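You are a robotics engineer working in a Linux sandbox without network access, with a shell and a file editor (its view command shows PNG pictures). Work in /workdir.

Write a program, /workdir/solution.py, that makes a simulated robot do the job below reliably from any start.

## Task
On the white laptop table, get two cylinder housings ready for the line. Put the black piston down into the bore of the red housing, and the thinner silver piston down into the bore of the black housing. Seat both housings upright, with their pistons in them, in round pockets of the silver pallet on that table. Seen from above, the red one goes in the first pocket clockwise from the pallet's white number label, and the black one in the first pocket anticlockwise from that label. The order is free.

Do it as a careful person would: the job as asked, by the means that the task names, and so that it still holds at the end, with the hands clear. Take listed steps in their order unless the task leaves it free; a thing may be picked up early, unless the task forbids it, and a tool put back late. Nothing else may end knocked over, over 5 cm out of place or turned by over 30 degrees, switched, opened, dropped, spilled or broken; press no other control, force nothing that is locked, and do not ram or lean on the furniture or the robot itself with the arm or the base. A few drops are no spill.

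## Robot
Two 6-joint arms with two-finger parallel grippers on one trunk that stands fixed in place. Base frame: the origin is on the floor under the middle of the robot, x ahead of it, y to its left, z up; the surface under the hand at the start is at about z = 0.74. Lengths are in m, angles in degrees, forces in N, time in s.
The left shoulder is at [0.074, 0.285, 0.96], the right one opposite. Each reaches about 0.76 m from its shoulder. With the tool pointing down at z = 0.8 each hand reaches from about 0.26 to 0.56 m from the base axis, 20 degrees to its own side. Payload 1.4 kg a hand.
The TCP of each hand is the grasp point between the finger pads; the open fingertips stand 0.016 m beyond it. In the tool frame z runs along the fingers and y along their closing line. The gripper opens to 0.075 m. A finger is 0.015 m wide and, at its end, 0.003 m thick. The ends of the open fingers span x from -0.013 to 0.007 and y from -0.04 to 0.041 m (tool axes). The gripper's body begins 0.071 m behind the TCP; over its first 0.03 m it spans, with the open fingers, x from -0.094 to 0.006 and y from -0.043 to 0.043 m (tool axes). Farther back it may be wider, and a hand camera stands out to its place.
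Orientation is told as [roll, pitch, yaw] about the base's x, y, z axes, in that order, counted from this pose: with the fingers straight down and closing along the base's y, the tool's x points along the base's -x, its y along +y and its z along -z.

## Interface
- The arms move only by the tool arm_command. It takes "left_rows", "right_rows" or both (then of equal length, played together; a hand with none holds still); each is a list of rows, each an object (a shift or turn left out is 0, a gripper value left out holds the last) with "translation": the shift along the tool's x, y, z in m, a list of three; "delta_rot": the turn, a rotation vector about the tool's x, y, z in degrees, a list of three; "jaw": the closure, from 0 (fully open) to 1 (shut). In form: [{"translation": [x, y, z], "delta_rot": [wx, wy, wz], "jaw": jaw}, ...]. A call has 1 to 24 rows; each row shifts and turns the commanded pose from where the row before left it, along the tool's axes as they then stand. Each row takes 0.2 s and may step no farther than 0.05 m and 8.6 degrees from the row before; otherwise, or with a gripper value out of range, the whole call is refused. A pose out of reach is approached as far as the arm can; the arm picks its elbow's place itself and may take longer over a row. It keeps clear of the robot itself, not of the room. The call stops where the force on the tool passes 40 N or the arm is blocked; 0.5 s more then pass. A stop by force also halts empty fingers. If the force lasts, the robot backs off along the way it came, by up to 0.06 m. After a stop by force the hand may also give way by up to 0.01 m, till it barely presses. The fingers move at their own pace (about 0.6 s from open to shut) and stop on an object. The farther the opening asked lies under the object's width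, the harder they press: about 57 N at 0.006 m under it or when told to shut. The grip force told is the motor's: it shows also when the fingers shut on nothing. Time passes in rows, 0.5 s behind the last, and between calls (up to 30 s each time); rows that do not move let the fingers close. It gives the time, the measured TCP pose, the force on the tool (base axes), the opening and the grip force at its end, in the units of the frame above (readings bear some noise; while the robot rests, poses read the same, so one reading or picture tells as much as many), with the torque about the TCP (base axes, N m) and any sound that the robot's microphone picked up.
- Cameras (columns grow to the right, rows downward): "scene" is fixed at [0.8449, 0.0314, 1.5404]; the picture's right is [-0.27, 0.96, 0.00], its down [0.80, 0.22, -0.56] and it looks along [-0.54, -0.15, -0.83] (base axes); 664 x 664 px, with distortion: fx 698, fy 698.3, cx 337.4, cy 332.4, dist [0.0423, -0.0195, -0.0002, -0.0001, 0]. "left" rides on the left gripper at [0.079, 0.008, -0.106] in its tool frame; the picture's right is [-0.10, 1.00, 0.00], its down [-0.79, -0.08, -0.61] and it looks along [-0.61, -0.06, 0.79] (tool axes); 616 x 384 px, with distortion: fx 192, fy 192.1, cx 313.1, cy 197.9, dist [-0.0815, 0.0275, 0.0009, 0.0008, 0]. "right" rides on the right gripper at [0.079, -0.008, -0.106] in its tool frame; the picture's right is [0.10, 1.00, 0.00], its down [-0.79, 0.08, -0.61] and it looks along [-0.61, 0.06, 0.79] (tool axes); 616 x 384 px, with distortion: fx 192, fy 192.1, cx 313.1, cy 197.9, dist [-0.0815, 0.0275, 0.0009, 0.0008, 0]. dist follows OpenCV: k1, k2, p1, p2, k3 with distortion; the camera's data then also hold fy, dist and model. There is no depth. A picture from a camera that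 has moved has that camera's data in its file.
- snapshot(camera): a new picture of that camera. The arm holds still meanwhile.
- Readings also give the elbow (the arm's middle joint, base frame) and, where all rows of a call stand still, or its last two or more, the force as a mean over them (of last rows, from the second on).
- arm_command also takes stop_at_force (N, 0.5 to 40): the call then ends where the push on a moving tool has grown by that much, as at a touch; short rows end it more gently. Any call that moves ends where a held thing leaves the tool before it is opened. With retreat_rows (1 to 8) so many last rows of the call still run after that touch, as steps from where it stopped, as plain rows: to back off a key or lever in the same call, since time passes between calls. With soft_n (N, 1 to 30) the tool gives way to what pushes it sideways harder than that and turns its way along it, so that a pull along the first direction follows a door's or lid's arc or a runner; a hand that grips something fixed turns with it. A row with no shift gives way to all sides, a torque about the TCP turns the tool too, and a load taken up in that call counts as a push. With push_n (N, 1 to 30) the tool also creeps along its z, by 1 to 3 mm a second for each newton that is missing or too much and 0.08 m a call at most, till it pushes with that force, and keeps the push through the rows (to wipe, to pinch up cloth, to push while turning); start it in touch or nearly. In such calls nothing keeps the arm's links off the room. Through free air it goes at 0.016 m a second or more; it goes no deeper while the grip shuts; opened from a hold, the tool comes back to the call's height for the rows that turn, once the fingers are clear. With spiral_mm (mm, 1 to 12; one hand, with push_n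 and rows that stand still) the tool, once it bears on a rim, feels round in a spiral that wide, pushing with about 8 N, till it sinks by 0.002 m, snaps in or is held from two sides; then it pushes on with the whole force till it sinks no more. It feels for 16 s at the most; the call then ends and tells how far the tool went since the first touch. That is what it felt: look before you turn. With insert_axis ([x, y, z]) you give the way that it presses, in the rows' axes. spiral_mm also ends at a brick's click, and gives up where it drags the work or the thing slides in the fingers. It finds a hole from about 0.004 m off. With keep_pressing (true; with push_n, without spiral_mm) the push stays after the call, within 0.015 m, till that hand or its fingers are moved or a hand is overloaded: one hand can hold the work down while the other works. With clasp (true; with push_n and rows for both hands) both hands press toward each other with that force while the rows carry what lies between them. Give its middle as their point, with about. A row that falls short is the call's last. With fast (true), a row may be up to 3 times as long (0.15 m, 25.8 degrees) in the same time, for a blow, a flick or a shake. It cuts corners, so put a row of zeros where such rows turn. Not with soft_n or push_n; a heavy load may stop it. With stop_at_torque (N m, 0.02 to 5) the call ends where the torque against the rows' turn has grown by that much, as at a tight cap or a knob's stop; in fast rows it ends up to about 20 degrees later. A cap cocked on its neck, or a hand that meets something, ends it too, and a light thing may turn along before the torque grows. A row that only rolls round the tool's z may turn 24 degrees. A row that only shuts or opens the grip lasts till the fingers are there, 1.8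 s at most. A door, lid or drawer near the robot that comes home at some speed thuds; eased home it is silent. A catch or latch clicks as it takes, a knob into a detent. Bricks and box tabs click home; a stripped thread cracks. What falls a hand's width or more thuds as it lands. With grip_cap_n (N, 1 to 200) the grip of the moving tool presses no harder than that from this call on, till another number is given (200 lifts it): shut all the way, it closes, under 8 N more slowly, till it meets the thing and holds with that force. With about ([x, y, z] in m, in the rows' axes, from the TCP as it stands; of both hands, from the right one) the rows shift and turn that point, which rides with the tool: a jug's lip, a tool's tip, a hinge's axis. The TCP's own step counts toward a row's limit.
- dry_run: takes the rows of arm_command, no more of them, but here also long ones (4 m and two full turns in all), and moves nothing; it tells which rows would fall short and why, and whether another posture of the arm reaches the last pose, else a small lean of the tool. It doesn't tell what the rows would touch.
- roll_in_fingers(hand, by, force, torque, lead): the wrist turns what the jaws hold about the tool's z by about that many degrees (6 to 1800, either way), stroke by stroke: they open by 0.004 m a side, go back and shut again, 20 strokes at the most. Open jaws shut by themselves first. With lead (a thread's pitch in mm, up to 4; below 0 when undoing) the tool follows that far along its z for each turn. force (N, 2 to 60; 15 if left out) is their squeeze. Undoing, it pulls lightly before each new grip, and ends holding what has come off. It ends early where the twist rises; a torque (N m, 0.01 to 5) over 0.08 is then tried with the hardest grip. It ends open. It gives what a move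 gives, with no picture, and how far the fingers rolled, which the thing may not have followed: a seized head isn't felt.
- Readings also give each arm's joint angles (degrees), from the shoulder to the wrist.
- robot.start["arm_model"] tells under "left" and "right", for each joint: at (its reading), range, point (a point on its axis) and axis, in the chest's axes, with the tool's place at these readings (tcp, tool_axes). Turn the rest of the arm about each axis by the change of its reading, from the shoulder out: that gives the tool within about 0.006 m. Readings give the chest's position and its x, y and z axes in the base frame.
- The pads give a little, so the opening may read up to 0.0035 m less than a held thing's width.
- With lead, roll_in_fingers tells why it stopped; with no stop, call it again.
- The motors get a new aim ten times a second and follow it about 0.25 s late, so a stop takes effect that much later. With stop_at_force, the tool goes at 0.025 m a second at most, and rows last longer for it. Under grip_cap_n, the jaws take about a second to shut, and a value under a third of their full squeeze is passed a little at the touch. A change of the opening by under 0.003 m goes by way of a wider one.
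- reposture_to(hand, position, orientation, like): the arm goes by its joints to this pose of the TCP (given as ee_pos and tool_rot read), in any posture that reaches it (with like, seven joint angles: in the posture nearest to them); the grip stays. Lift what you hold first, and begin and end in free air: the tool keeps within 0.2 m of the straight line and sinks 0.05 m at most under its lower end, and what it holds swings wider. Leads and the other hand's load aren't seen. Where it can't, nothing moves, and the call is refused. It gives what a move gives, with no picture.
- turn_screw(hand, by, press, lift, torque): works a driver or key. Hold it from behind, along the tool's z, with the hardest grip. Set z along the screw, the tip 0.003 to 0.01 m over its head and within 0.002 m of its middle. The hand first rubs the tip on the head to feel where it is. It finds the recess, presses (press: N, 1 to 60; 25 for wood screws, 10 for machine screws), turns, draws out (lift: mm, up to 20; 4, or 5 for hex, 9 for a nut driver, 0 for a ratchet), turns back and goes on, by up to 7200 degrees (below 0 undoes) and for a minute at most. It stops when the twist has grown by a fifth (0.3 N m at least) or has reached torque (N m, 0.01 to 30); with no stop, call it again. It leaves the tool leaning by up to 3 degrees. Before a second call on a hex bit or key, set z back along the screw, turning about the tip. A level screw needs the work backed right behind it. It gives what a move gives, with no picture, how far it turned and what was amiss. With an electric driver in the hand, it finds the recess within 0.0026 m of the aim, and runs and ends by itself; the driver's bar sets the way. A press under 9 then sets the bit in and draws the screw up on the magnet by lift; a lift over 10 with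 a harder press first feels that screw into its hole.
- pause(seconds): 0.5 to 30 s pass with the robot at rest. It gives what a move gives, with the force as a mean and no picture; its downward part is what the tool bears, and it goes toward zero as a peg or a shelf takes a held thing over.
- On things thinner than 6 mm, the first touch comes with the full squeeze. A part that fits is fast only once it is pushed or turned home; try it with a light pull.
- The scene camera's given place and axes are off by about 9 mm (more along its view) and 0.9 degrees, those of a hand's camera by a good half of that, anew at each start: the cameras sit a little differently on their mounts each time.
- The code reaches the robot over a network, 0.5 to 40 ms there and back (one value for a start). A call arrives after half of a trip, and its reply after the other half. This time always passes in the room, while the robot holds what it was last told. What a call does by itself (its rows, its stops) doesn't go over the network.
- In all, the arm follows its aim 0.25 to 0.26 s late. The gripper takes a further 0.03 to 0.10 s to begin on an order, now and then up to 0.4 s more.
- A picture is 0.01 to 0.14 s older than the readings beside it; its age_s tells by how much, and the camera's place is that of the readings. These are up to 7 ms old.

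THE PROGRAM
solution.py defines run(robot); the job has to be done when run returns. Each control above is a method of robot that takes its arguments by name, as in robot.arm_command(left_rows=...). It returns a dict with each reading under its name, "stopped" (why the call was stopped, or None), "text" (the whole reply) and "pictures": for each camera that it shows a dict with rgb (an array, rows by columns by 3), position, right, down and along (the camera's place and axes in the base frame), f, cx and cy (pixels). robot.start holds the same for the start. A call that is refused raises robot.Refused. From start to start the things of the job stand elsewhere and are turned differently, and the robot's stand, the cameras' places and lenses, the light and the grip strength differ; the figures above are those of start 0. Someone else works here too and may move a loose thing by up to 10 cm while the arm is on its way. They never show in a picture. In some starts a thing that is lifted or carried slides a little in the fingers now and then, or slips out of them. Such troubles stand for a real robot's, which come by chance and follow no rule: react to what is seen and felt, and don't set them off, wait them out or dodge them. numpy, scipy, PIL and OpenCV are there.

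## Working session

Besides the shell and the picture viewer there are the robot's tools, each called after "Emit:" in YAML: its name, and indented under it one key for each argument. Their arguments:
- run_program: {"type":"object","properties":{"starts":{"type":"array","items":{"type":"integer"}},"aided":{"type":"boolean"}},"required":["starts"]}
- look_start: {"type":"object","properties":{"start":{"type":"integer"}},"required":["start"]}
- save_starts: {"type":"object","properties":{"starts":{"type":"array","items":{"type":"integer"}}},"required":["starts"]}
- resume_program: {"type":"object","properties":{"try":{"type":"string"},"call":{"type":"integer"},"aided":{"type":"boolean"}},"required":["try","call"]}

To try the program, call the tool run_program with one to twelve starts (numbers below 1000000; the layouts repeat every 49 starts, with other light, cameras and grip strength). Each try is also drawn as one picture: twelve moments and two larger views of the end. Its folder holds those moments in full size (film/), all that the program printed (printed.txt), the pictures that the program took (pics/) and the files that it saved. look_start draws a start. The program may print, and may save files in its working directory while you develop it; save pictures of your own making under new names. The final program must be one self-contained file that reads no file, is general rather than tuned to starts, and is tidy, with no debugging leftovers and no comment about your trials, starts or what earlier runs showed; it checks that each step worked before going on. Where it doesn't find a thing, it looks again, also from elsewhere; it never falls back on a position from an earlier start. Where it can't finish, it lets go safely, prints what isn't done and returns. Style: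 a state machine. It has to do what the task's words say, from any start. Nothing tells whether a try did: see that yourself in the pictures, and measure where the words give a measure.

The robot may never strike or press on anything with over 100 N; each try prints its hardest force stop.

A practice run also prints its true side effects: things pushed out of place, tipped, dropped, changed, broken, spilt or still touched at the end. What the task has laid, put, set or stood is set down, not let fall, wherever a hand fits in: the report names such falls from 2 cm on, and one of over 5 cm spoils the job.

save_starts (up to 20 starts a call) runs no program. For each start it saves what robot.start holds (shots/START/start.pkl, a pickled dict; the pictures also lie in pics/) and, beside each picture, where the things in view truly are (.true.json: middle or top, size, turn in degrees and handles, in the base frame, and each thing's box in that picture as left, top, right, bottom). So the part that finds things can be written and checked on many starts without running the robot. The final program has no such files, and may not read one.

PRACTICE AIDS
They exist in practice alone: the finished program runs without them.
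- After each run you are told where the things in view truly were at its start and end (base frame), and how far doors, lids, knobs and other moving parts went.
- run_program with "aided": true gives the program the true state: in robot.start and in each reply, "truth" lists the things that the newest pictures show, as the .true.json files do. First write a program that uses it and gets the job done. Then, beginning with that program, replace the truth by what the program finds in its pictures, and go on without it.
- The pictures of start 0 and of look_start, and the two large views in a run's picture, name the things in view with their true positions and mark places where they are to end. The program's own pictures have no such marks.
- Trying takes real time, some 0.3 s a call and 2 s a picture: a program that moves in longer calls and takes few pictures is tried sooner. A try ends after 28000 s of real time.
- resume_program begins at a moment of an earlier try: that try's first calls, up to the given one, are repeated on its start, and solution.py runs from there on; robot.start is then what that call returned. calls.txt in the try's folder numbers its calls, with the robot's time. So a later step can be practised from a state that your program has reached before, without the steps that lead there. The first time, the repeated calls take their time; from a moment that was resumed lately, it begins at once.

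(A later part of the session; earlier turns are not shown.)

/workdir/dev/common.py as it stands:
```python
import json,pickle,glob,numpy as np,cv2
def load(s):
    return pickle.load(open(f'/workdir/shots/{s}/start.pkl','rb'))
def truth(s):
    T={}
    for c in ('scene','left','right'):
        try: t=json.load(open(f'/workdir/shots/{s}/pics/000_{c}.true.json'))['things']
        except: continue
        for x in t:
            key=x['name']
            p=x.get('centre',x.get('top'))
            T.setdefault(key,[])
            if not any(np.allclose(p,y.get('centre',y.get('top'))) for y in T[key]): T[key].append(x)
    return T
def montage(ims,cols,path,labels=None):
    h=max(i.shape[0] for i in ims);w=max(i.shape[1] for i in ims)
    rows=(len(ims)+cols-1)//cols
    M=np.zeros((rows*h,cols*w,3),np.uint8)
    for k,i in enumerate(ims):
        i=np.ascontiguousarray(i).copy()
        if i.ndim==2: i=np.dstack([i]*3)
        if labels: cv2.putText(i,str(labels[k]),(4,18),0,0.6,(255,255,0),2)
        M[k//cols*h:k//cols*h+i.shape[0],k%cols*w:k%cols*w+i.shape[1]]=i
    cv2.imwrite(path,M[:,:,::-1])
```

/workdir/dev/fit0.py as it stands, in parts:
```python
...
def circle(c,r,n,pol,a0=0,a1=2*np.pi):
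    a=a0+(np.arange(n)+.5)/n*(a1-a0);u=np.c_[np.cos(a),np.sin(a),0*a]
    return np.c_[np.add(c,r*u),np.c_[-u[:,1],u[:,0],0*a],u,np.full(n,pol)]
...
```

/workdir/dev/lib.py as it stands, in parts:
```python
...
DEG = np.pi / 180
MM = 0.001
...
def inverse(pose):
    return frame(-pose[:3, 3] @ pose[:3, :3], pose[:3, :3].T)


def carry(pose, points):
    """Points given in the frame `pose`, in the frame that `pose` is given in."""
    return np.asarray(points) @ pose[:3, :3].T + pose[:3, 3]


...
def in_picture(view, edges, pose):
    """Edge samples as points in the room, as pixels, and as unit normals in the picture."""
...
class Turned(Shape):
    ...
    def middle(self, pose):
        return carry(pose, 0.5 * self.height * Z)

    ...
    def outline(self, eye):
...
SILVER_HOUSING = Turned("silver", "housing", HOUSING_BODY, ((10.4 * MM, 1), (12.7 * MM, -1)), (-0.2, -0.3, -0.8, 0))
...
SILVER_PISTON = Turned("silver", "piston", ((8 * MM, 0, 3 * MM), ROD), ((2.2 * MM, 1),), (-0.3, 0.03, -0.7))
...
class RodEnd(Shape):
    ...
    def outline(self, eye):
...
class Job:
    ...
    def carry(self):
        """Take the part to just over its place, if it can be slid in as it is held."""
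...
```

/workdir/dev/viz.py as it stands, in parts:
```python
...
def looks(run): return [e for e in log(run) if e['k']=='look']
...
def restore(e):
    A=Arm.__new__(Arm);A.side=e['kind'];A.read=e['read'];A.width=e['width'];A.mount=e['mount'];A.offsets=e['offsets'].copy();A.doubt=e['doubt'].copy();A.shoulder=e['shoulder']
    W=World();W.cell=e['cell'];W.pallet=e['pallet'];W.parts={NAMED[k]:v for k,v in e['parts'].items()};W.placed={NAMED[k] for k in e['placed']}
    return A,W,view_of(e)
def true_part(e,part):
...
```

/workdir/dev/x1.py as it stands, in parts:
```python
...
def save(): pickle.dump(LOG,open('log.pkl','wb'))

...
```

Emit:
run_program:
  starts: [107,8,48,44,17,42,43,47]
  aided: true

```text
start 107: the program ran to its end; ended at 326 s after 167 calls; force stops 0; side effects: none; picture: runs/018_start107/film.png
truly, at the start (base frame, m): large piston middle [0.61, -0.204, 0.752], turned 57.0 degrees; housing red top [0.588, -0.293, 0.743], turned 112.0 degrees; small piston middle [0.51, -0.245, 0.752], turned -127.0 degrees; housing black top [0.357, -0.058, 0.743], turned -12.0 degrees; large-bore housing middle [0.588, -0.293, 0.752], turned 102.0 degrees; fourth pocket of pallet 04 top [0.293, 0.047, 0.777], turned 138.0 degrees; small-bore housing middle [0.357, -0.058, 0.752], turned 82.0 degrees; second pocket of pallet 04 top [0.219, -0.035, 0.777], turned 138.0 degrees; carrier pallet middle [0.281, -0.018, 0.76], turned 138.0 degrees; network plug tab middle [0.344, -0.25, 0.765], turned to -0.0 degrees (shut 0.0, open 18.0); network plug middle [0.344, -0.25, 0.754], turned -137.0 degrees; laptop middle [0.228, -0.413, 0.752], turned -137.0 degrees; laptop lid middle [0.358, -0.553, 0.869], turned to 125.1 degrees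 (shut 0.0, open 135.0); network lead middle [0.514, -0.081, 0.745]; large-bore housing middle [0.516, -0.375, 0.752], turned 135.0 degrees
truly, at the end (base frame, m): large piston middle [0.293, 0.047, 0.792], turned 104.0 degrees; housing red top [0.292, 0.046, 0.78], turned 166.0 degrees; small piston middle [0.219, -0.036, 0.792], turned -32.0 degrees; housing black top [0.219, -0.036, 0.78], turned 39.0 degrees; large-bore housing middle [0.292, 0.046, 0.789], turned 156.0 degrees; fourth pocket of pallet 04 top [0.293, 0.047, 0.777], turned 138.0 degrees; small-bore housing middle [0.219, -0.036, 0.789], turned 133.0 degrees; second pocket of pallet 04 top [0.219, -0.035, 0.777], turned 138.0 degrees; laptop lid middle [0.358, -0.553, 0.869], turned to 125.1 degrees (shut 0.0, open 135.0); laptop middle [0.228, -0.413, 0.752], turned -137.0 degrees; network plug tab middle [0.344, -0.25, 0.765], turned to -0.0 degrees (shut 0.0, open 18.0); network plug middle [0.344, -0.25, 0.754], turned -137.0 degrees
truly, parts that move: network plug tab turns from 0 (shut) to 18 (open) degrees: -0 at the start, -0 to -0 on the way, -0 at the end; laptop lid turns from 0 (shut) to 135 (open) degrees: 125.1 at the start, 125.1 to 125.1 on the way, 125.1 at the end; air pressure knob turns from 0 (shut) to 240 (open) degrees: 180 at the start, 180 to 180 on the way, 180 at the end
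Done: both housings are in their pockets, each with its piston.

start 8: the program ran to its end; ended at 281 s after 150 calls; force stops 0; side effects: none; picture: runs/018_start8/film.png
truly, at the start (base frame, m): large piston middle [0.714, -0.096, 0.752], turned -177.0 degrees; housing red top [0.58, -0.279, 0.743], turned -59.0 degrees; small piston middle [0.524, -0.438, 0.752], turned 98.0 degrees; housing black top [0.444, -0.175, 0.743], turned -90.0 degrees; large-bore housing middle [0.58, -0.279, 0.752], turned -69.0 degrees; fourth pocket of pallet 04 top [0.426, -0.037, 0.777], turned 12.0 degrees; small-bore housing middle [0.444, -0.175, 0.752], turned 4.0 degrees; second pocket of pallet 04 top [0.402, 0.072, 0.777], turned 12.0 degrees; network plug tab middle [0.344, -0.25, 0.765], turned to -0.0 degrees (shut 0.0, open 18.0); network plug middle [0.344, -0.25, 0.754], turned -137.0 degrees; carrier pallet middle [0.381, 0.011, 0.76], turned 12.0 degrees; laptop middle [0.228, -0.413, 0.752], turned -137.0 degrees; laptop lid middle [0.358, -0.553, 0.869], turned to 125.1 degrees (shut 0.0, open 135.0); large-bore housing middle [0.516, -0.375, 0.752], turned 135.0 degrees; network lead middle [0.514, -0.081, 0.745]
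truly, at the end (base frame, m): large piston middle [0.425, -0.037, 0.792], turned -156.0 degrees; housing red top [0.426, -0.037, 0.78], turned -38.0 degrees; small piston middle [0.402, 0.071, 0.792], turned -160.0 degrees; housing black top [0.402, 0.071, 0.78], turned -26.0 degrees; large-bore housing middle [0.426, -0.037, 0.789], turned -48.0 degrees; fourth pocket of pallet 04 top [0.427, -0.037, 0.777], turned 13.0 degrees; small-bore housing middle [0.402, 0.071, 0.789], turned 68.0 degrees; second pocket of pallet 04 top [0.402, 0.072, 0.777], turned 13.0 degrees; laptop lid middle [0.358, -0.553, 0.869], turned to 125.1 degrees (shut 0.0, open 135.0); laptop middle [0.228, -0.413, 0.752], turned -137.0 degrees; network plug tab middle [0.344, -0.25, 0.765], turned to -0.0 degrees (shut 0.0, open 18.0); network plug middle [0.344, -0.25, 0.754], turned -137.0 degrees; large-bore housing middle [0.516, -0.375, 0.752], turned 135.0 degrees
truly, parts that move: network plug tab turns from 0 (shut) to 18 (open) degrees: -0 at the start, -0 to -0 on the way, -0 at the end; laptop lid turns from 0 (shut) to 135 (open) degrees: 125.1 at the start, 125.1 to 125.1 on the way, 125.1 at the end; air pressure knob turns from 0 (shut) to 240 (open) degrees: 180 at the start, 180 to 180 on the way, 180 at the end
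Done: both housings are in their pockets, each with its piston.

start 48: the program ran to its end; ended at 285 s after 158 calls; force stops 0; side effects: none; picture: runs/018_start48/film.png
truly, at the start (base frame, m): large piston middle [0.723, -0.103, 0.752], turned -59.0 degrees; housing red top [0.67, -0.185, 0.743], turned 33.0 degrees; small piston middle [0.497, -0.241, 0.752], turned 8.0 degrees; housing black top [0.581, -0.234, 0.743], turned -98.0 degrees; large-bore housing middle [0.67, -0.185, 0.752], turned 23.0 degrees; fourth pocket of pallet 04 top [0.304, -0.078, 0.777], turned -55.0 degrees; small-bore housing middle [0.581, -0.234, 0.752], turned -4.0 degrees; second pocket of pallet 04 top [0.395, -0.015, 0.777], turned -55.0 degrees; carrier pallet middle [0.331, -0.018, 0.76], turned -55.0 degrees; network plug tab middle [0.344, -0.25, 0.765], turned to -0.0 degrees (shut 0.0, open 18.0); network plug middle [0.344, -0.25, 0.754], turned -137.0 degrees; laptop middle [0.228, -0.413, 0.752], turned -137.0 degrees; network lead middle [0.514, -0.081, 0.745]; large-bore housing middle [0.516, -0.375, 0.752], turned 135.0 degrees; laptop lid middle [0.358, -0.553, 0.869], turned to 125.1 degrees (shut 0.0, open 135.0)
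truly, at the end (base frame, m): large piston middle [0.305, -0.079, 0.792], turned -48.0 degrees; housing red top [0.305, -0.078, 0.78], turned 100.0 degrees; small piston middle [0.395, -0.015, 0.792], turned 39.0 degrees; housing black top [0.395, -0.015, 0.78], turned -64.0 degrees; large-bore housing middle [0.305, -0.078, 0.789], turned 90.0 degrees; fourth pocket of pallet 04 top [0.305, -0.078, 0.777], turned -55.0 degrees; small-bore housing middle [0.395, -0.015, 0.789], turned 30.0 degrees; second pocket of pallet 04 top [0.396, -0.014, 0.777], turned -55.0 degrees; laptop lid middle [0.358, -0.553, 0.869], turned to 125.1 degrees (shut 0.0, open 135.0); laptop middle [0.228, -0.413, 0.752], turned -137.0 degrees; network plug tab middle [0.344, -0.25, 0.765], turned to -0.0 degrees (shut 0.0, open 18.0); network plug middle [0.344, -0.25, 0.754], turned -137.0 degrees
truly, parts that move: network plug tab turns from 0 (shut) to 18 (open) degrees: -0 at the start, -0 to -0 on the way, -0 at the end; laptop lid turns from 0 (shut) to 135 (open) degrees: 125.1 at the start, 125.1 to 125.1 on the way, 125.1 at the end; air pressure knob turns from 0 (shut) to 240 (open) degrees: 180 at the start, 180 to 180 on the way, 180 at the end
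Done: both housings are in their pockets, each with its piston.

start 44: the program ran to its end; ended at 310 s after 175 calls; force stops 0; side effects: none; picture: runs/018_start44/film.png
truly, at the start (base frame, m): large piston middle [0.554, -0.272, 0.752], turned 47.0 degrees; housing red top [0.612, -0.131, 0.743], turned 105.0 degrees; small piston middle [0.511, -0.375, 0.752], turned 0.0 degrees; housing black top [0.4, -0.131, 0.75], turned -90.0 degrees; large-bore housing middle [0.612, -0.131, 0.752], turned 95.0 degrees; fourth pocket of pallet 04 top [0.456, 0.038, 0.777], turned 32.0 degrees; small-bore housing middle [0.4, -0.134, 0.759], turned 3.0 degrees; second pocket of pallet 04 top [0.398, 0.133, 0.777], turned 32.0 degrees; large-bore housing middle [0.481, -0.339, 0.752], turned 135.0 degrees; laptop lid middle [0.323, -0.518, 0.869], turned to 125.1 degrees (shut 0.0, open 135.0); network plug tab middle [0.308, -0.215, 0.765], turned to -0.0 degrees (shut 0.0, open 18.0); network plug middle [0.309, -0.214, 0.754], turned -137.0 degrees; carrier pallet middle [0.397, 0.068, 0.76], turned 32.0 degrees; laptop middle [0.192, -0.378, 0.752], turned -137.0 degrees; network lead middle [0.481, -0.049, 0.746]; charging lead middle [0.334, -0.618, 0.745]
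truly, at the end (base frame, m): large piston middle [0.454, 0.036, 0.792], turned 89.0 degrees; housing red top [0.454, 0.037, 0.78], turned 129.0 degrees; small piston middle [0.392, 0.13, 0.792], turned 106.0 degrees; housing black top [0.392, 0.13, 0.78], turned -58.0 degrees; large-bore housing middle [0.454, 0.037, 0.789], turned 119.0 degrees; fourth pocket of pallet 04 top [0.454, 0.037, 0.777], turned 33.0 degrees; small-bore housing middle [0.392, 0.13, 0.789], turned 36.0 degrees; second pocket of pallet 04 top [0.393, 0.13, 0.777], turned 33.0 degrees; laptop lid middle [0.323, -0.518, 0.868], turned to 125.3 degrees (shut 0.0, open 135.0); laptop middle [0.192, -0.378, 0.752], turned -137.0 degrees; network plug tab middle [0.308, -0.215, 0.765], turned to -0.0 degrees (shut 0.0, open 18.0); network plug middle [0.309, -0.214, 0.754], turned -137.0 degrees; charging lead middle [0.334, -0.618, 0.745]; large-bore housing middle [0.481, -0.339, 0.752], turned 135.0 degrees
truly, parts that move: laptop lid turns from 0 (shut) to 135 (open) degrees: 125.1 at the start, 125.1 to 125.3 on the way, 125.3 at the end; network plug tab turns from 0 (shut) to 18 (open) degrees: -0 at the start, -0 to -0 on the way, -0 at the end; air pressure knob turns from 0 (shut) to 240 (open) degrees: 180 at the start, 180 to 180 on the way, 180 at the end
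the black housing is not seated
Done: both housings are in their pockets, each with its piston.

start 17: the program crashed; ended at 1325 s after 767 calls; force stops 1, the hardest at 40 N; side effects: laptop lid was changed; picture: runs/018_start17/film.png
truly, at the start (base frame, m): large piston middle [0.618, -0.303, 0.752], turned 169.0 degrees; housing red top [0.524, -0.284, 0.743], turned 147.0 degrees; small piston middle [0.477, -0.419, 0.752], turned -40.0 degrees; housing black top [0.464, -0.256, 0.743], turned -4.0 degrees; large-bore housing middle [0.524, -0.284, 0.752], turned 137.0 degrees; fourth pocket of pallet 04 top [0.343, -0.027, 0.777], turned -93.0 degrees; small-bore housing middle [0.464, -0.256, 0.752], turned 90.0 degrees; second pocket of pallet 04 top [0.453, -0.033, 0.777], turned -93.0 degrees; laptop lid middle [0.358, -0.553, 0.869], turned to 125.1 degrees (shut 0.0, open 135.0); laptop middle [0.228, -0.413, 0.752], turned -137.0 degrees; carrier pallet middle [0.4, 0.004, 0.76], turned -93.0 degrees; network plug tab middle [0.344, -0.25, 0.765], turned to -0.0 degrees (shut 0.0, open 18.0); network plug middle [0.344, -0.25, 0.754], turned -137.0 degrees; charging plug middle [0.235, -0.597, 0.752], turned -137.0 degrees; large-bore housing middle [0.516, -0.375, 0.752], turned 135.0 degrees; network lead middle [0.514, -0.081, 0.745]
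truly, at the end (base frame, m): large piston middle [0.383, -0.054, 0.792], turned -157.0 degrees; housing red top [0.383, -0.054, 0.78], turned -156.0 degrees; small piston middle [0.476, -0.273, 0.755], turned 45.0 degrees; housing black top [0.476, -0.273, 0.743], turned 2.0 degrees; large-bore housing middle [0.383, -0.054, 0.789], turned -166.0 degrees; fourth pocket of pallet 04 top [0.384, -0.054, 0.777], turned -86.0 degrees; small-bore housing middle [0.476, -0.273, 0.752], turned 96.0 degrees; second pocket of pallet 04 top [0.495, -0.046, 0.777], turned -86.0 degrees; carrier pallet middle [0.437, -0.016, 0.76], turned -86.0 degrees; network lead middle [0.518, -0.083, 0.745]; network plug tab middle [0.345, -0.251, 0.765], turned to -0.0 degrees (shut 0.0, open 18.0); network plug middle [0.345, -0.25, 0.754], turned -137.0 degrees; teaching pin middle [0.793, 0.053, 0.805], turned 135.0 degrees; large-bore housing middle [0.516, -0.375, 0.752], turned 135.0 degrees; air pressure knob middle [0.787, 0.09, 0.943], turned to 180.0 degrees (shut 0.0, open 240.0); small piston middle [0.862, -0.048, 0.818], turned 135.0 degrees
truly, parts that move: laptop lid turns from 0 (shut) to 135 (open) degrees: 125.1 at the start, 125.1 to 135 on the way, 135 at the end; network plug tab turns from 0 (shut) to 18 (open) degrees: -0 at the start, -0 to -0 on the way, -0 at the end; air pressure knob turns from 0 (shut) to 240 (open) degrees: 180 at the start, 180 to 180 on the way, 180 at the end
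ted
the black housing is not seated
the black housing is not seated
the black housing is not seated
the black housing is not seated
the black housing is not seated
the black housing is not seated
the black housing is not seated
the black housing is not seated
Traceback (most recent call last):
  File "solution.py", line 2132, in run
    try: J.run()
         ~~~~~^^
  File "solution.py", line 1628, in run
    state = state()
  File "solution.py", line 2091, in g
    r = f(self, *a, **k)
  File "solution.py", line 1836, in search
    return self.choose if discover(view, self.world, self.part, centre, half, least) else self.search
                          ~~~~~~~~^^^^^^^^^^^^^^^^^^^^^^^^^^^^^^^^^^^^^^^^^^^^^^^^^^
  File "solution.py", line 2122, in g
    r = f(*a, **k); after(r, *a, **k); return r
  File "solution.py", line 1460, in discover
    fit = search_part(view, part, centre, half, floor, functools.partial(possible, floor=floor))
  File "solution.py", line 2122, in g
    r = f(*a, **k); after(r, *a, **k); return r
  File "solution.py", line 990, in search_part
    return fit_resting(view, part, places, 16 * MM, floor) if places else None
           ~~~~~~~~~~~^^^^^^^^^^^^^^^^^^^^^^^^^^^^^^^^^^^^
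  File "solution.py", line 969, in fit_resting
    other = fit_part(view, part, poses, min(half, 12 * MM), 8 * DEG)
  File "solution.py", line 2122, in g
    r = f(*a, **k); after(r, *a, **k); return r
  File "solution.py", line 955, in fit_part
    by_shades = sorted(by_edges[6:], key=lambda pose: -likeness(view, part, pose))
  File "solution.py", line 955, in <lambda>
    by_shades = sorted(by_edges[6:], key=lambda pose: -likeness(view, part, pose))
                                                       ~~~~~~~~^^^^^^^^^^^^^^^^^^
  File "solution.py", line 941, in likeness
    seen = np.log(sample(view.rgb, pixels) + 10) @ np.c_[GREY, X - Y]
                  ~~~~~~^^^^^^^^^^^^^^^^^^
  File "solution.py", line 261, in sample
    values = cv2.remap(image, rows.reshape(len(rows), -1, 2), None, method, borderMode=cv2.BORDER_REPLICATE)
cv2.error: OpenCV(4.12.0) /io/opencv/modules/imgproc/src/imgwarp.cpp:1713: error: (-215:Assertion failed) dst.cols < SHRT_MAX && dst.rows < SHRT_MAX && src.cols < SHRT_MAX && src.rows < SHRT_MAX in function 'remap'

start 42: the program ran to its end; ended at 510 s after 259 calls; force stops 0; side effects: none; picture: runs/018_start42/film.png
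truly, at the start (base frame, m): large piston middle [0.726, -0.059, 0.752], turned -19.0 degrees; housing red top [0.646, -0.111, 0.743], turned -135.0 degrees; small piston middle [0.52, -0.387, 0.752], turned 127.0 degrees; housing black top [0.588, -0.289, 0.743], turned 161.0 degrees; large-bore housing middle [0.646, -0.111, 0.752], turned -145.0 degrees; fourth pocket of pallet 04 top [0.441, 0.016, 0.777], turned -47.0 degrees; small-bore housing middle [0.588, -0.289, 0.752], turned -106.0 degrees; second pocket of pallet 04 top [0.522, 0.092, 0.777], turned -47.0 degrees; network plug tab middle [0.379, -0.215, 0.765], turned to -0.0 degrees (shut 0.0, open 18.0); network plug middle [0.379, -0.214, 0.754], turned -137.0 degrees; laptop middle [0.263, -0.378, 0.752], turned -137.0 degrees; laptop lid middle [0.394, -0.518, 0.869], turned to 125.1 degrees (shut 0.0, open 135.0); large-bore housing middle [0.552, -0.339, 0.752], turned 135.0 degrees; network lead middle [0.549, -0.046, 0.745]; carrier pallet middle [0.458, 0.079, 0.76], turned -47.0 degrees
truly, at the end (base frame, m): large piston middle [0.444, 0.017, 0.792], turned -66.0 degrees; housing red top [0.444, 0.017, 0.78], turned -120.0 degrees; small piston middle [0.524, 0.094, 0.792], turned -163.0 degrees; housing black top [0.525, 0.094, 0.78], turned -128.0 degrees; large-bore housing middle [0.444, 0.017, 0.789], turned -130.0 degrees; fourth pocket of pallet 04 top [0.444, 0.017, 0.777], turned -46.0 degrees; small-bore housing middle [0.525, 0.094, 0.789], turned -34.0 degrees; second pocket of pallet 04 top [0.524, 0.094, 0.777], turned -46.0 degrees; laptop lid middle [0.394, -0.518, 0.869], turned to 125.2 degrees (shut 0.0, open 135.0); laptop middle [0.263, -0.378, 0.752], turned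 -137.0 degrees; network plug tab middle [0.379, -0.215, 0.765], turned to -0.0 degrees (shut 0.0, open 18.0)
truly, parts that move: network plug tab turns from 0 (shut) to 18 (open) degrees: -0 at the start, -0 to -0 on the way, -0 at the end; laptop lid turns from 0 (shut) to 135 (open) degrees: 125.1 at the start, 125.1 to 125.2 on the way, 125.2 at the end; air pressure knob turns from 0 (shut) to 240 (open) degrees: 180 at the start, 180 to 180 on the way, 180 at the end
Done: both housings are in their pockets, each with its piston.

start 43: the program ran to its end; ended at 319 s after 145 calls; force stops 0; side effects: none; picture: runs/018_start43/film.png
truly, at the start (base frame, m): large piston middle [0.681, -0.257, 0.752], turned 155.0 degrees; housing red top [0.59, -0.295, 0.743], turned 39.0 degrees; small piston middle [0.518, -0.48, 0.752], turned -155.0 degrees; housing black top [0.459, -0.245, 0.743], turned -116.0 degrees; large-bore housing middle [0.59, -0.295, 0.752], turned 29.0 degrees; fourth pocket of pallet 04 top [0.415, 0.091, 0.777], turned 130.0 degrees; small-bore housing middle [0.459, -0.245, 0.752], turned -22.0 degrees; second pocket of pallet 04 top [0.33, 0.02, 0.777], turned 130.0 degrees; network plug tab middle [0.379, -0.285, 0.765], turned to -0.0 degrees (shut 0.0, open 18.0); network plug middle [0.379, -0.285, 0.754], turned -137.0 degrees; carrier pallet middle [0.394, 0.029, 0.76], turned 130.0 degrees; laptop middle [0.263, -0.448, 0.752], turned -137.0 degrees; laptop lid middle [0.394, -0.588, 0.869], turned to 125.1 degrees (shut 0.0, open 135.0); large-bore housing middle [0.552, -0.41, 0.752], turned 135.0 degrees; network lead middle [0.549, -0.116, 0.745]; charging lead middle [0.405, -0.689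, 0.745]
truly, at the end (base frame, m): large piston middle [0.414, 0.09, 0.792], turned -169.0 degrees; housing red top [0.415, 0.09, 0.78], turned 87.0 degrees; small piston middle [0.329, 0.021, 0.792], turned 177.0 degrees; housing black top [0.329, 0.021, 0.78], turned -66.0 degrees; large-bore housing middle [0.415, 0.09, 0.789], turned 77.0 degrees; fourth pocket of pallet 04 top [0.415, 0.091, 0.777], turned 130.0 degrees; small-bore housing middle [0.329, 0.021, 0.789], turned 28.0 degrees; second pocket of pallet 04 top [0.33, 0.02, 0.777], turned 130.0 degrees; laptop lid middle [0.394, -0.588, 0.869], turned to 125.1 degrees (shut 0.0, open 135.0); laptop middle [0.263, -0.448, 0.752], turned -137.0 degrees; network plug tab middle [0.379, -0.285, 0.765], turned to -0.0 degrees (shut 0.0, open 18.0); network plug middle [0.379, -0.285, 0.754], turned -137.0 degrees
truly, parts that move: network plug tab turns from 0 (shut) to 18 (open) degrees: -0 at the start, -0 to -0 on the way, -0 at the end; laptop lid turns from 0 (shut) to 135 (open) degrees: 125.1 at the start, 125.1 to 125.1 on the way, 125.1 at the end; air pressure knob turns from 0 (shut) to 240 (open) degrees: 180 at the start, 180 to 180 on the way, 180 at the end
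Done: both housings are in their pockets, each with its piston.

start 47: the program ran to its end; ended at 622 s after 227 calls; force stops 0; side effects: none; picture: runs/018_start47/film.png
truly, at the start (base frame, m): large piston middle [0.624, -0.069, 0.752], turned -151.0 degrees; housing red top [0.637, -0.152, 0.743], turned 170.0 degrees; small piston middle [0.438, -0.416, 0.752], turned -40.0 degrees; housing black top [0.468, -0.095, 0.743], turned -85.0 degrees; large-bore housing middle [0.637, -0.152, 0.752], turned 160.0 degrees; fourth pocket of pallet 04 top [0.405, 0.142, 0.777], turned 134.0 degrees; small-bore housing middle [0.468, -0.095, 0.752], turned 9.0 degrees; second pocket of pallet 04 top [0.325, 0.065, 0.777], turned 134.0 degrees; carrier pallet middle [0.388, 0.078, 0.76], turned 134.0 degrees; network plug tab middle [0.308, -0.215, 0.765], turned to -0.0 degrees (shut 0.0, open 18.0); network plug middle [0.309, -0.214, 0.754], turned -137.0 degrees; network lead middle [0.479, -0.046, 0.745]; laptop middle [0.192, -0.378, 0.752], turned -137.0 degrees; large-bore housing middle [0.481, -0.339, 0.752], turned 135.0 degrees; laptop lid middle [0.323, -0.518, 0.869], turned to 125.1 degrees (shut 0.0, open 135.0)
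truly, at the end (base frame, m): large piston middle [0.399, 0.139, 0.792], turned -123.0 degrees; housing red top [0.399, 0.138, 0.78], turned -159.0 degrees; small piston middle [0.376, -0.46, 0.746], turned -156.0 degrees; housing black top [0.322, 0.059, 0.78], turned -58.0 degrees; large-bore housing middle [0.399, 0.138, 0.789], turned -169.0 degrees; fourth pocket of pallet 04 top [0.399, 0.139, 0.777], turned 136.0 degrees; small-bore housing middle [0.322, 0.059, 0.789], turned 36.0 degrees; second pocket of pallet 04 top [0.322, 0.059, 0.777], turned 136.0 degrees; laptop lid middle [0.323, -0.518, 0.869], turned to 125.1 degrees (shut 0.0, open 135.0); laptop middle [0.192, -0.378, 0.752], turned -137.0 degrees; network plug tab middle [0.308, -0.215, 0.765], turned to -0.0 degrees (shut 0.0, open 18.0); network plug middle [0.309, -0.214, 0.754], turned -137.0 degrees; large-bore housing middle [0.481, -0.339, 0.752], turned 135.0 degrees
truly, parts that move: network plug tab turns from 0 (shut) to 18 (open) degrees: -0 at the start, -0 to -0 on the way, -0 at the end; laptop lid turns from 0 (shut) to 135 (open) degrees: 125.1 at the start, 125.1 to 125.1 on the way, 125.1 at the end; air pressure knob turns from 0 (shut) to 240 (open) degrees: 180 at the start, 180 to 180 on the way, 180 at the end
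grip: stopped in row 1 (right hand): the held thing left the tool; the commanded pose is now the measured one
Not done: the silver piston is not in its place.
```

```bash
cd /workdir/dev; cp -r src bak/src_018
cat flow.sh; grep -nE "^ *[0-9.]+ c[0-9]+ " ../runs/018_start17/log.txt | awk '{s=$0; sub(/^[0-9]+: */,"",s); split(s,a," "); k=substr(a[4],1,1) substr(a[5],1,1); if(k!=p){printf "\n[%s] ", k; p=k}; printf "%s%s ", substr(a[3],1,4), (a[3]=="approach"||a[3]=="recover"||a[3]=="examine")?"@" int(a[1]):""}' | head -12 | cut -c1-700
```

```text
#!/bin/bash
# flow.sh run from_t to_t : compact state flow
grep -E "^ *[0-9.]+ c[0-9]+|seating|discover|STOP|part False|pallet False|housing False|piston False" /workdir/runs/$1/log.txt | awk -v a=${2:-0} -v b=${3:-99999} '/^ *[0-9.]+ c[0-9]+/{t=$1} t>=a&&t<=b' | sed -E 's/ cpu[0-9]+//; s/ +/ /g; s/ w[0-9.]+ q.*//; s/^ //; s/\.[0-9] c[0-9]+ / /; s/housing/h/g; s/piston/p/g; s/black /b/g; s/silver /s/g; s/red /r/g; s/False False False/no/; s/moved.*//; s/\[ +/[/; s/discover [a-z]+/disc/' | awk '{printf "%s|", $0} END{print ""}'

[Nr] surv choo 
[bh] cali choo appr@54 grip lift carr alig land slid insp choo 
[rh] appr@92 grip lift carr alig land slid insp choo 
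[sp] sear sear sear sear sear choo exam@200 choo appr@217 grip reco@256 choo exam@263 sear sear sear sear sear sear sear choo appr@339 grip lift carr alig land slid insp choo 
[bh] appr@398 choo appr@412 choo appr@422 grip lift carr alig land slid alig carr alig land slid insp choo appr@507 grip lift carr alig land slid alig land slid alig land slid insp choo appr@610 grip lift carr alig land slid alig land slid alig land slid insp choo appr@707 grip lift carr alig land slid alig land slid alig land slid insp choo appr@813 grip lift carr alig land slid insp choo appr@864 grip lift carr alig land slid alig land slid insp choo appr@945 grip lift carr give put_ choo 
[bp] appr@975 grip lift carr alig land slid insp choo 
[sp] insp 
[bh] sear sear choo 
[sp] insp 
[bh] sear choo 
[sp] insp 
```

```bash
cd /workdir/dev; awk '/^ *[0-9.]+ c[0-9]+/{t=$1} t>=199&&t<=400' ../runs/018_start17/log.txt | grep -vE "look [0-9]|correct|discover.*False|search silver piston r" | sed -E 's/ +/ /g; s/silver piston/sp/; s/ cpu.*//' | cut -c1-170 | head -70
```

```text
 200.5 c80 choose sp r w58.1 q[-4. 32. 97. 40. 31. 71.]
 200.5 c80 examine sp r w58.1 q[-4. 32. 97. 40. 31. 71.]
 fit sp x1 merit 0.96 sup 0.49 seen 1.00 ev 26 z 737.8 tilt 1.7
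 fit sp x1 merit 0.96 sup 0.49 seen 1.00 ev 26 z 737.8 tilt 1.7
 fit sp x48 merit 0.95 sup 0.47 seen 1.00 ev 24 z 740.1 tilt 2.7
 part True moved [ 1.2 -1.3 0. ] tilt 0
 fit silver housing x1 merit 0.96 sup 0.54 seen 1.00 ev 45 z 737.5 tilt 0.3
 laptop moved [ 1.1 -11.1 -0.1]
 217.8 c82 choose sp r w58.1 q[-6. 32. 95. 42. 26. 69.]
 217.8 c82 approach sp r w58.1 q[-6. 32. 95. 42. 26. 69.]
 grasp cost 11.3 lean -20 skew -8 far [ 7.3 16. 57.4] at [ 476.2 -430.9 740. ] tilt 0
 fit sp x1 merit 0.27 sup 0.12 seen 0.67 ev -4 z 739.2 tilt 0.3
 fit sp x1 merit 0.27 sup 0.12 seen 0.67 ev -4 z 739.2 tilt 0.3
 fit sp x48 merit 0.54 sup 0.25 seen 0.82 ev 3 z 748.1 tilt 102.2
 part None moved [0. 0. 0.] tilt 0
 fit silver housing x1 merit 1.14 sup 0.72 seen 0.72 ev 45 z 736.9 tilt 1.1
 fit sp x1 merit 0.23 sup 0.09 seen 1.00 ev -8 z 739.7 tilt 0.4
 part None moved [0. 0. 0.] tilt 0
 fit sp x1 merit 0.23 sup 0.08 seen 1.00 ev -9 z 739.4 tilt 1.0
 part None moved [0. 0. 0.] tilt 0
 254.0 c97 grip sp r w23.7 q[ -5. 59. 59. 69. 19. -42.]
 grasp error (tool) [ 14.4 -4.6 -50.4]
 STOP/SOUND stopped in row 1 (right hand): the force on the tool passed its limit at 40 N (the readings are from after the stop); the commanded pose is now the measured o
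 256.6 c99 recover sp r w0.2 q[ -5. 56. 60. 72. 17. -42.]
 263.4 c105 choose sp r w24.0 q[ -4. 53. 64. 75. 17. -39.]
 263.4 c105 examine sp r w24.0 q[ -4. 53. 64. 75. 17. -39.]
 fit sp x1 merit 0.31 sup 0.18 seen 1.00 ev -2 z 739.1 tilt 0.8
 fit sp x1 merit 0.31 sup 0.18 seen 1.00 ev -2 z 739.1 tilt 0.8
 fit sp x48 merit 0.47 sup 0.21 seen 1.00 ev 1 z 747.8 tilt 112.2
 part False moved [0. 0. 0.] tilt 0
 search sp floor 0.740 merit 0.51 sup 0.33 [ 816.3 -201.7 745. ] 2
 search sp floor 0.781 merit 0.60 sup 0.24 [496.5 57.4 779.6] 0
 search sp floor 0.740 merit 0.55 sup 0.34 [490.7 143.7 745.6] 110
 search sp floor 0.781 merit 0.54 sup 0.38 [492.4 78.7 788.4] 100
 search sp floor 0.740 merit 0.55 sup 0.23 [ 847.6 -521.2 746.1] 95
 search sp floor 0.740 merit 0.60 sup 0.28 [ 497.2 -349.9 747.4] 89
 search sp floor 0.740 merit 1.07 sup 0.66 [ 544.2 -489.7 740.1] 0
 discover sp True [ 544.1 -489.7 740. ] 0
 339.6 c123 choose sp r w24.0 q[-2. 27. 98. 40. 31. 70.]
 339.6 c123 approach sp r w24.0 q[-2. 27. 98. 40. 31. 70.]
 grasp cost 3.0 lean 40 skew -16 far [ 3.3 33.5 49.6] at [ 544.1 -489.7 740. ] tilt 0
 fit sp x1 merit 0.97 sup 0.53 seen 1.00 ev 31 z 738.7 tilt 1.4
 fit sp x1 merit 0.97 sup 0.53 seen 1.00 ev 31 z 738.7 tilt 1.4
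 fit sp x48 merit 0.94 sup 0.49 seen 1.00 ev 27 z 739.0 tilt 1.4
 part True moved [-1.6 -1.3 0. ] tilt 0
 fit silver housing x1 merit 0.29 sup 0.43 seen 0.31 ev 9 z 738.9 tilt 1.6
 fit sp x1 merit 0.97 sup 0.50 seen 1.00 ev 28 z 739.2 tilt 0.8
 part True moved [ 0.9 -1.5 0. ] tilt 0
 fit sp x1 merit 0.94 sup 0.48 seen 1.00 ev 27 z 740.5 tilt 0.5
 part True moved [-1.1 0.8 0. ] tilt 0
 354.0 c133 grip sp r w24.0 q[-12. 62. 62. 42. 39. 48.]
 grasp error (tool) [-1. -1.1 -0.6]
 356.7 c136 lift sp r w7.4 q[-12. 62. 62. 42. 39. 48.]
 hold [17.3 0.7 26.5] lean 39.0 change [-1. 0.7 -1.1] -1.5 
 359.0 c139 carry sp r w7.3 q[-8. 59. 57. 54. 40. 54.]
 365.9 c141 align sp r w7.3 q[34. 44. 76. 43. -0. -1.]
 hold [17.5 0.7 26.2] lean 36.2 change [ 0.2 0. -0.3] -2.8 est [-1.8 -6.8 64.5] t18 TRUE [-3. -7. 66.] t20
 pallet True moved [1.1 0.9 0.1]
 housing True [-0.5 -0.8 0. ] tilt 0.2
 hold [17.4 0.6 25.7] lean 35.4 change [-0.1 -0.1 -0.6] -0.8 est [-0.1 -5. 48.4] t19 TRUE [-1. -6. 52.] t22
 pallet True moved [-0.3 -0.2 0.1]
 housing True [-0.6 -0.9 0. ] tilt 0.3
 before nudge [-8.8 -5.2 7.7]
 finger height 14.5
 382.9 c155 land sp r w7.3 q[36. 46. 71. 46. 3. -1.]
 slide cost 0.0 tilt 20 off [-9.7 0.4 6.8] droop [-2.9 -0.1 2.2 -1.1 -3. 0.9]
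 pressed to [-6.9 -3.9 -2.8] [2.3, 1.8, 2.3]
 384.5 c156 slide sp r w7.3 q[36. 47. 73. 44. 4. -1.]
 pressed to [-0.4 -6.7 -3.1] [-1.8, -0.8, 2.5]
 pressed to [ 2.8 -6.9 -3.8] [-6.7, -4.1, 0.6]
```

```bash
cd /workdir/dev; export OMP_NUM_THREADS=1
cat > w3.py <<'E'
from viz import *
from PIL import Image
import sys
ims=[]
for a in sys.argv[1:]:
    run,n=a.split(':');e=looks(run)[int(n)];A,W,v=restore(e);im=(255*(v.rgb/255)**.7).astype(np.uint8)
    for shape,pose,col in [(Laptop,W.cell,(0,255,0))]+[(p,x,(255,0,0)) for p,x in W.parts.items()]:
        for q in in_picture(v,shape.outline(carry(inverse(pose),v.eye)),pose)[1]: cv2.circle(im,tuple((q*8).clip(-1e5,1e5).astype(int)),6,col,-1,cv2.LINE_AA,3)
    ims.append(im[::-1,::-1]);print(a,e['state'],'eye',(carry(inverse(W.cell),v.eye)/MM).round(),'offs',(e['offsets'][:6]/DEG).round(1),'q',(e['read']/DEG).round())
    for p in (SILVER_HOUSING,SILVER_PISTON):
        if p in W.parts and true_part(e,p): print('   ',p,'est-true',((p.middle(W.parts[p])-true_part(e,p)['centre'])/MM).round(1),end='')
    print()
while len(ims)%2: ims.append(0*ims[0])
Image.fromarray(np.vstack([np.hstack(ims[i:i+2]) for i in range(0,len(ims),2)])).save('/tmp/a.png')
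E
awk '/^ *[0-9.]+ c[0-9]+/{t=$1} t>=199&&t<=256' ../runs/018_start17/log.txt | grep -E "look" | tr '\n' ' '; python w3.py 018_start17:20 018_start17:21 018_start17:22 018_start17:23
```

```text
    look 23 right     look 24 right     look 25 right     look 26 right Traceback (most recent call last):
  File "/workdir/dev/w3.py", line 6, in <module>
    run,n=a.split(':');e=looks(run)[int(n)];A,W,v=restore(e);im=(255*(v.rgb/255)**.7).astype(np.uint8)
                                                  ~~~~~~~^^^
  File "/workdir/dev/viz.py", line 29, in restore
    A=Arm.__new__(Arm);A.side=e['kind'];A.read=e['read'];A.width=e['width'];A.mount=e['mount'];A.offsets=e['offsets'].copy();A.doubt=e['doubt'].copy();A.shoulder=e['shoulder']
                                               ~^^^^^^^^
KeyError: 'read'
```

View /tmp/a.png

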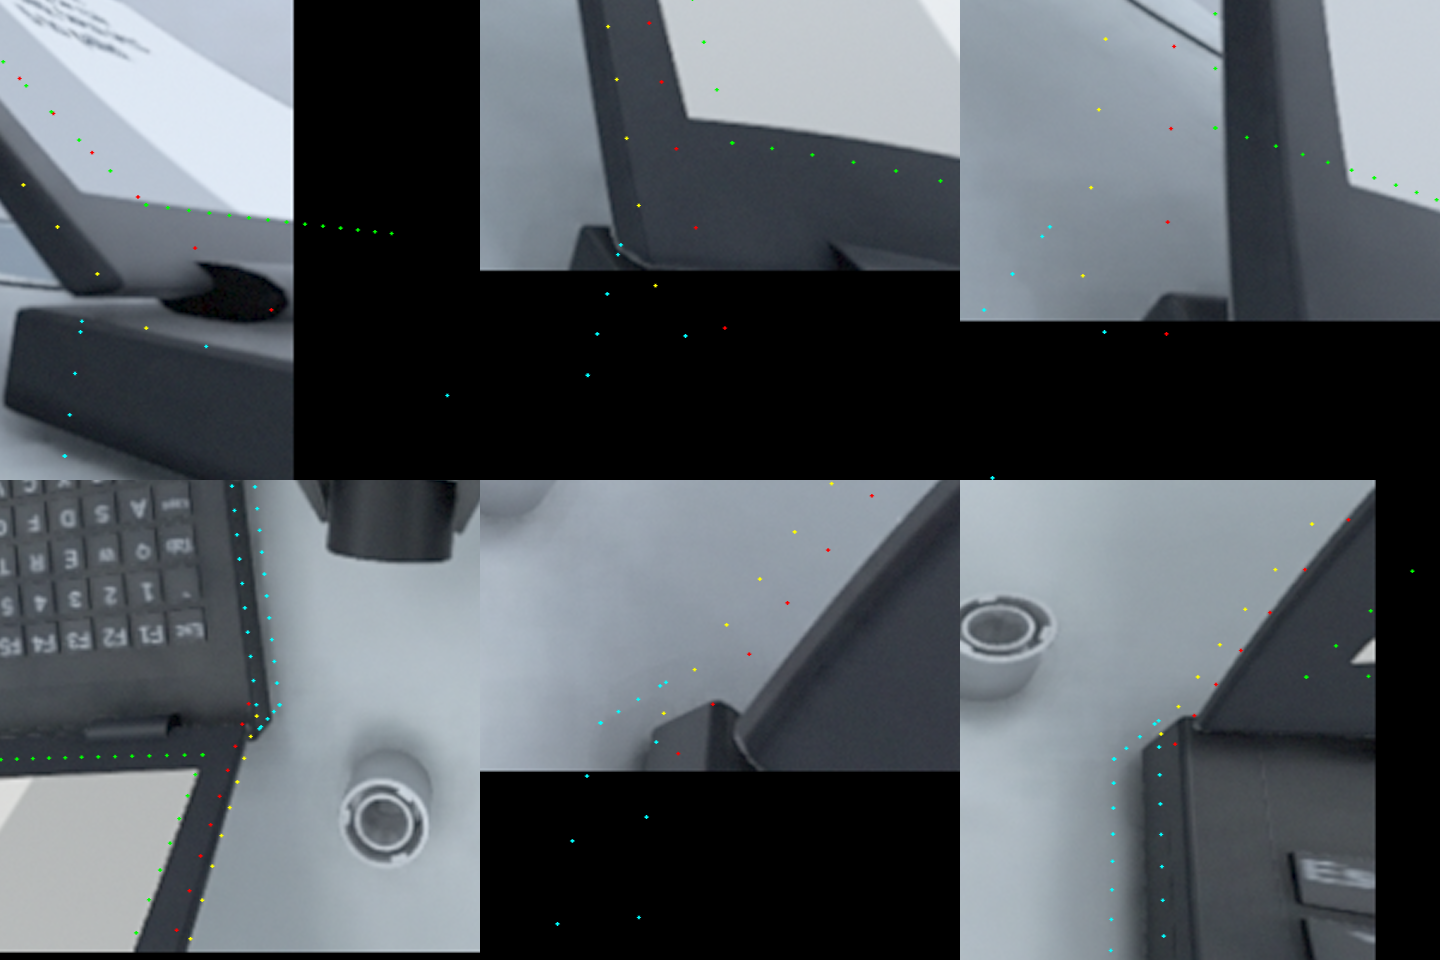

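```bash
cd /workdir/dev; export OMP_NUM_THREADS=1; python w3.py 018_start17:23 018_start17:24 018_start17:25 018_start17:26
```

```text
018_start17:23 examine eye [ 69.  78. 152.] offs [-0.3  0.6 -0.6  1.7  2.2  0.1] q [-6. 32. 95. 42. 26. 69.]
    silver housing est-true [ 2.  -7.7  0.5]    silver piston est-true [ -2.  -10.6   0. ]
018_start17:24 approach eye [-25. -29. 227.] offs [-0.3  0.6 -0.7  1.8  2.1  0.1] q [ -3.  60.  52.  79.  18. -39.]
    silver housing est-true [  0.9 -12.3   0.5]    silver piston est-true [ -0.8 -11.9   0. ]
018_start17:25 approach eye [-28. -38. 211.] offs [-0.3  0.6 -0.7  1.8  2.1  0.1] q [ -4.  60.  55.  73.  19. -41.]
    silver housing est-true [ -5.8 -10.    0.5]    silver piston est-true [-7.8 -5.9  0. ]
018_start17:26 approach eye [-31. -36. 208.] offs [-0.3  0.6 -0.7  1.8  2.1  0.1] q [ -4.  59.  59.  70.  20. -41.]
    silver housing est-true [ -5.8 -10.    0.5]    silver piston est-true [-69.8  47.1   0. ]
```

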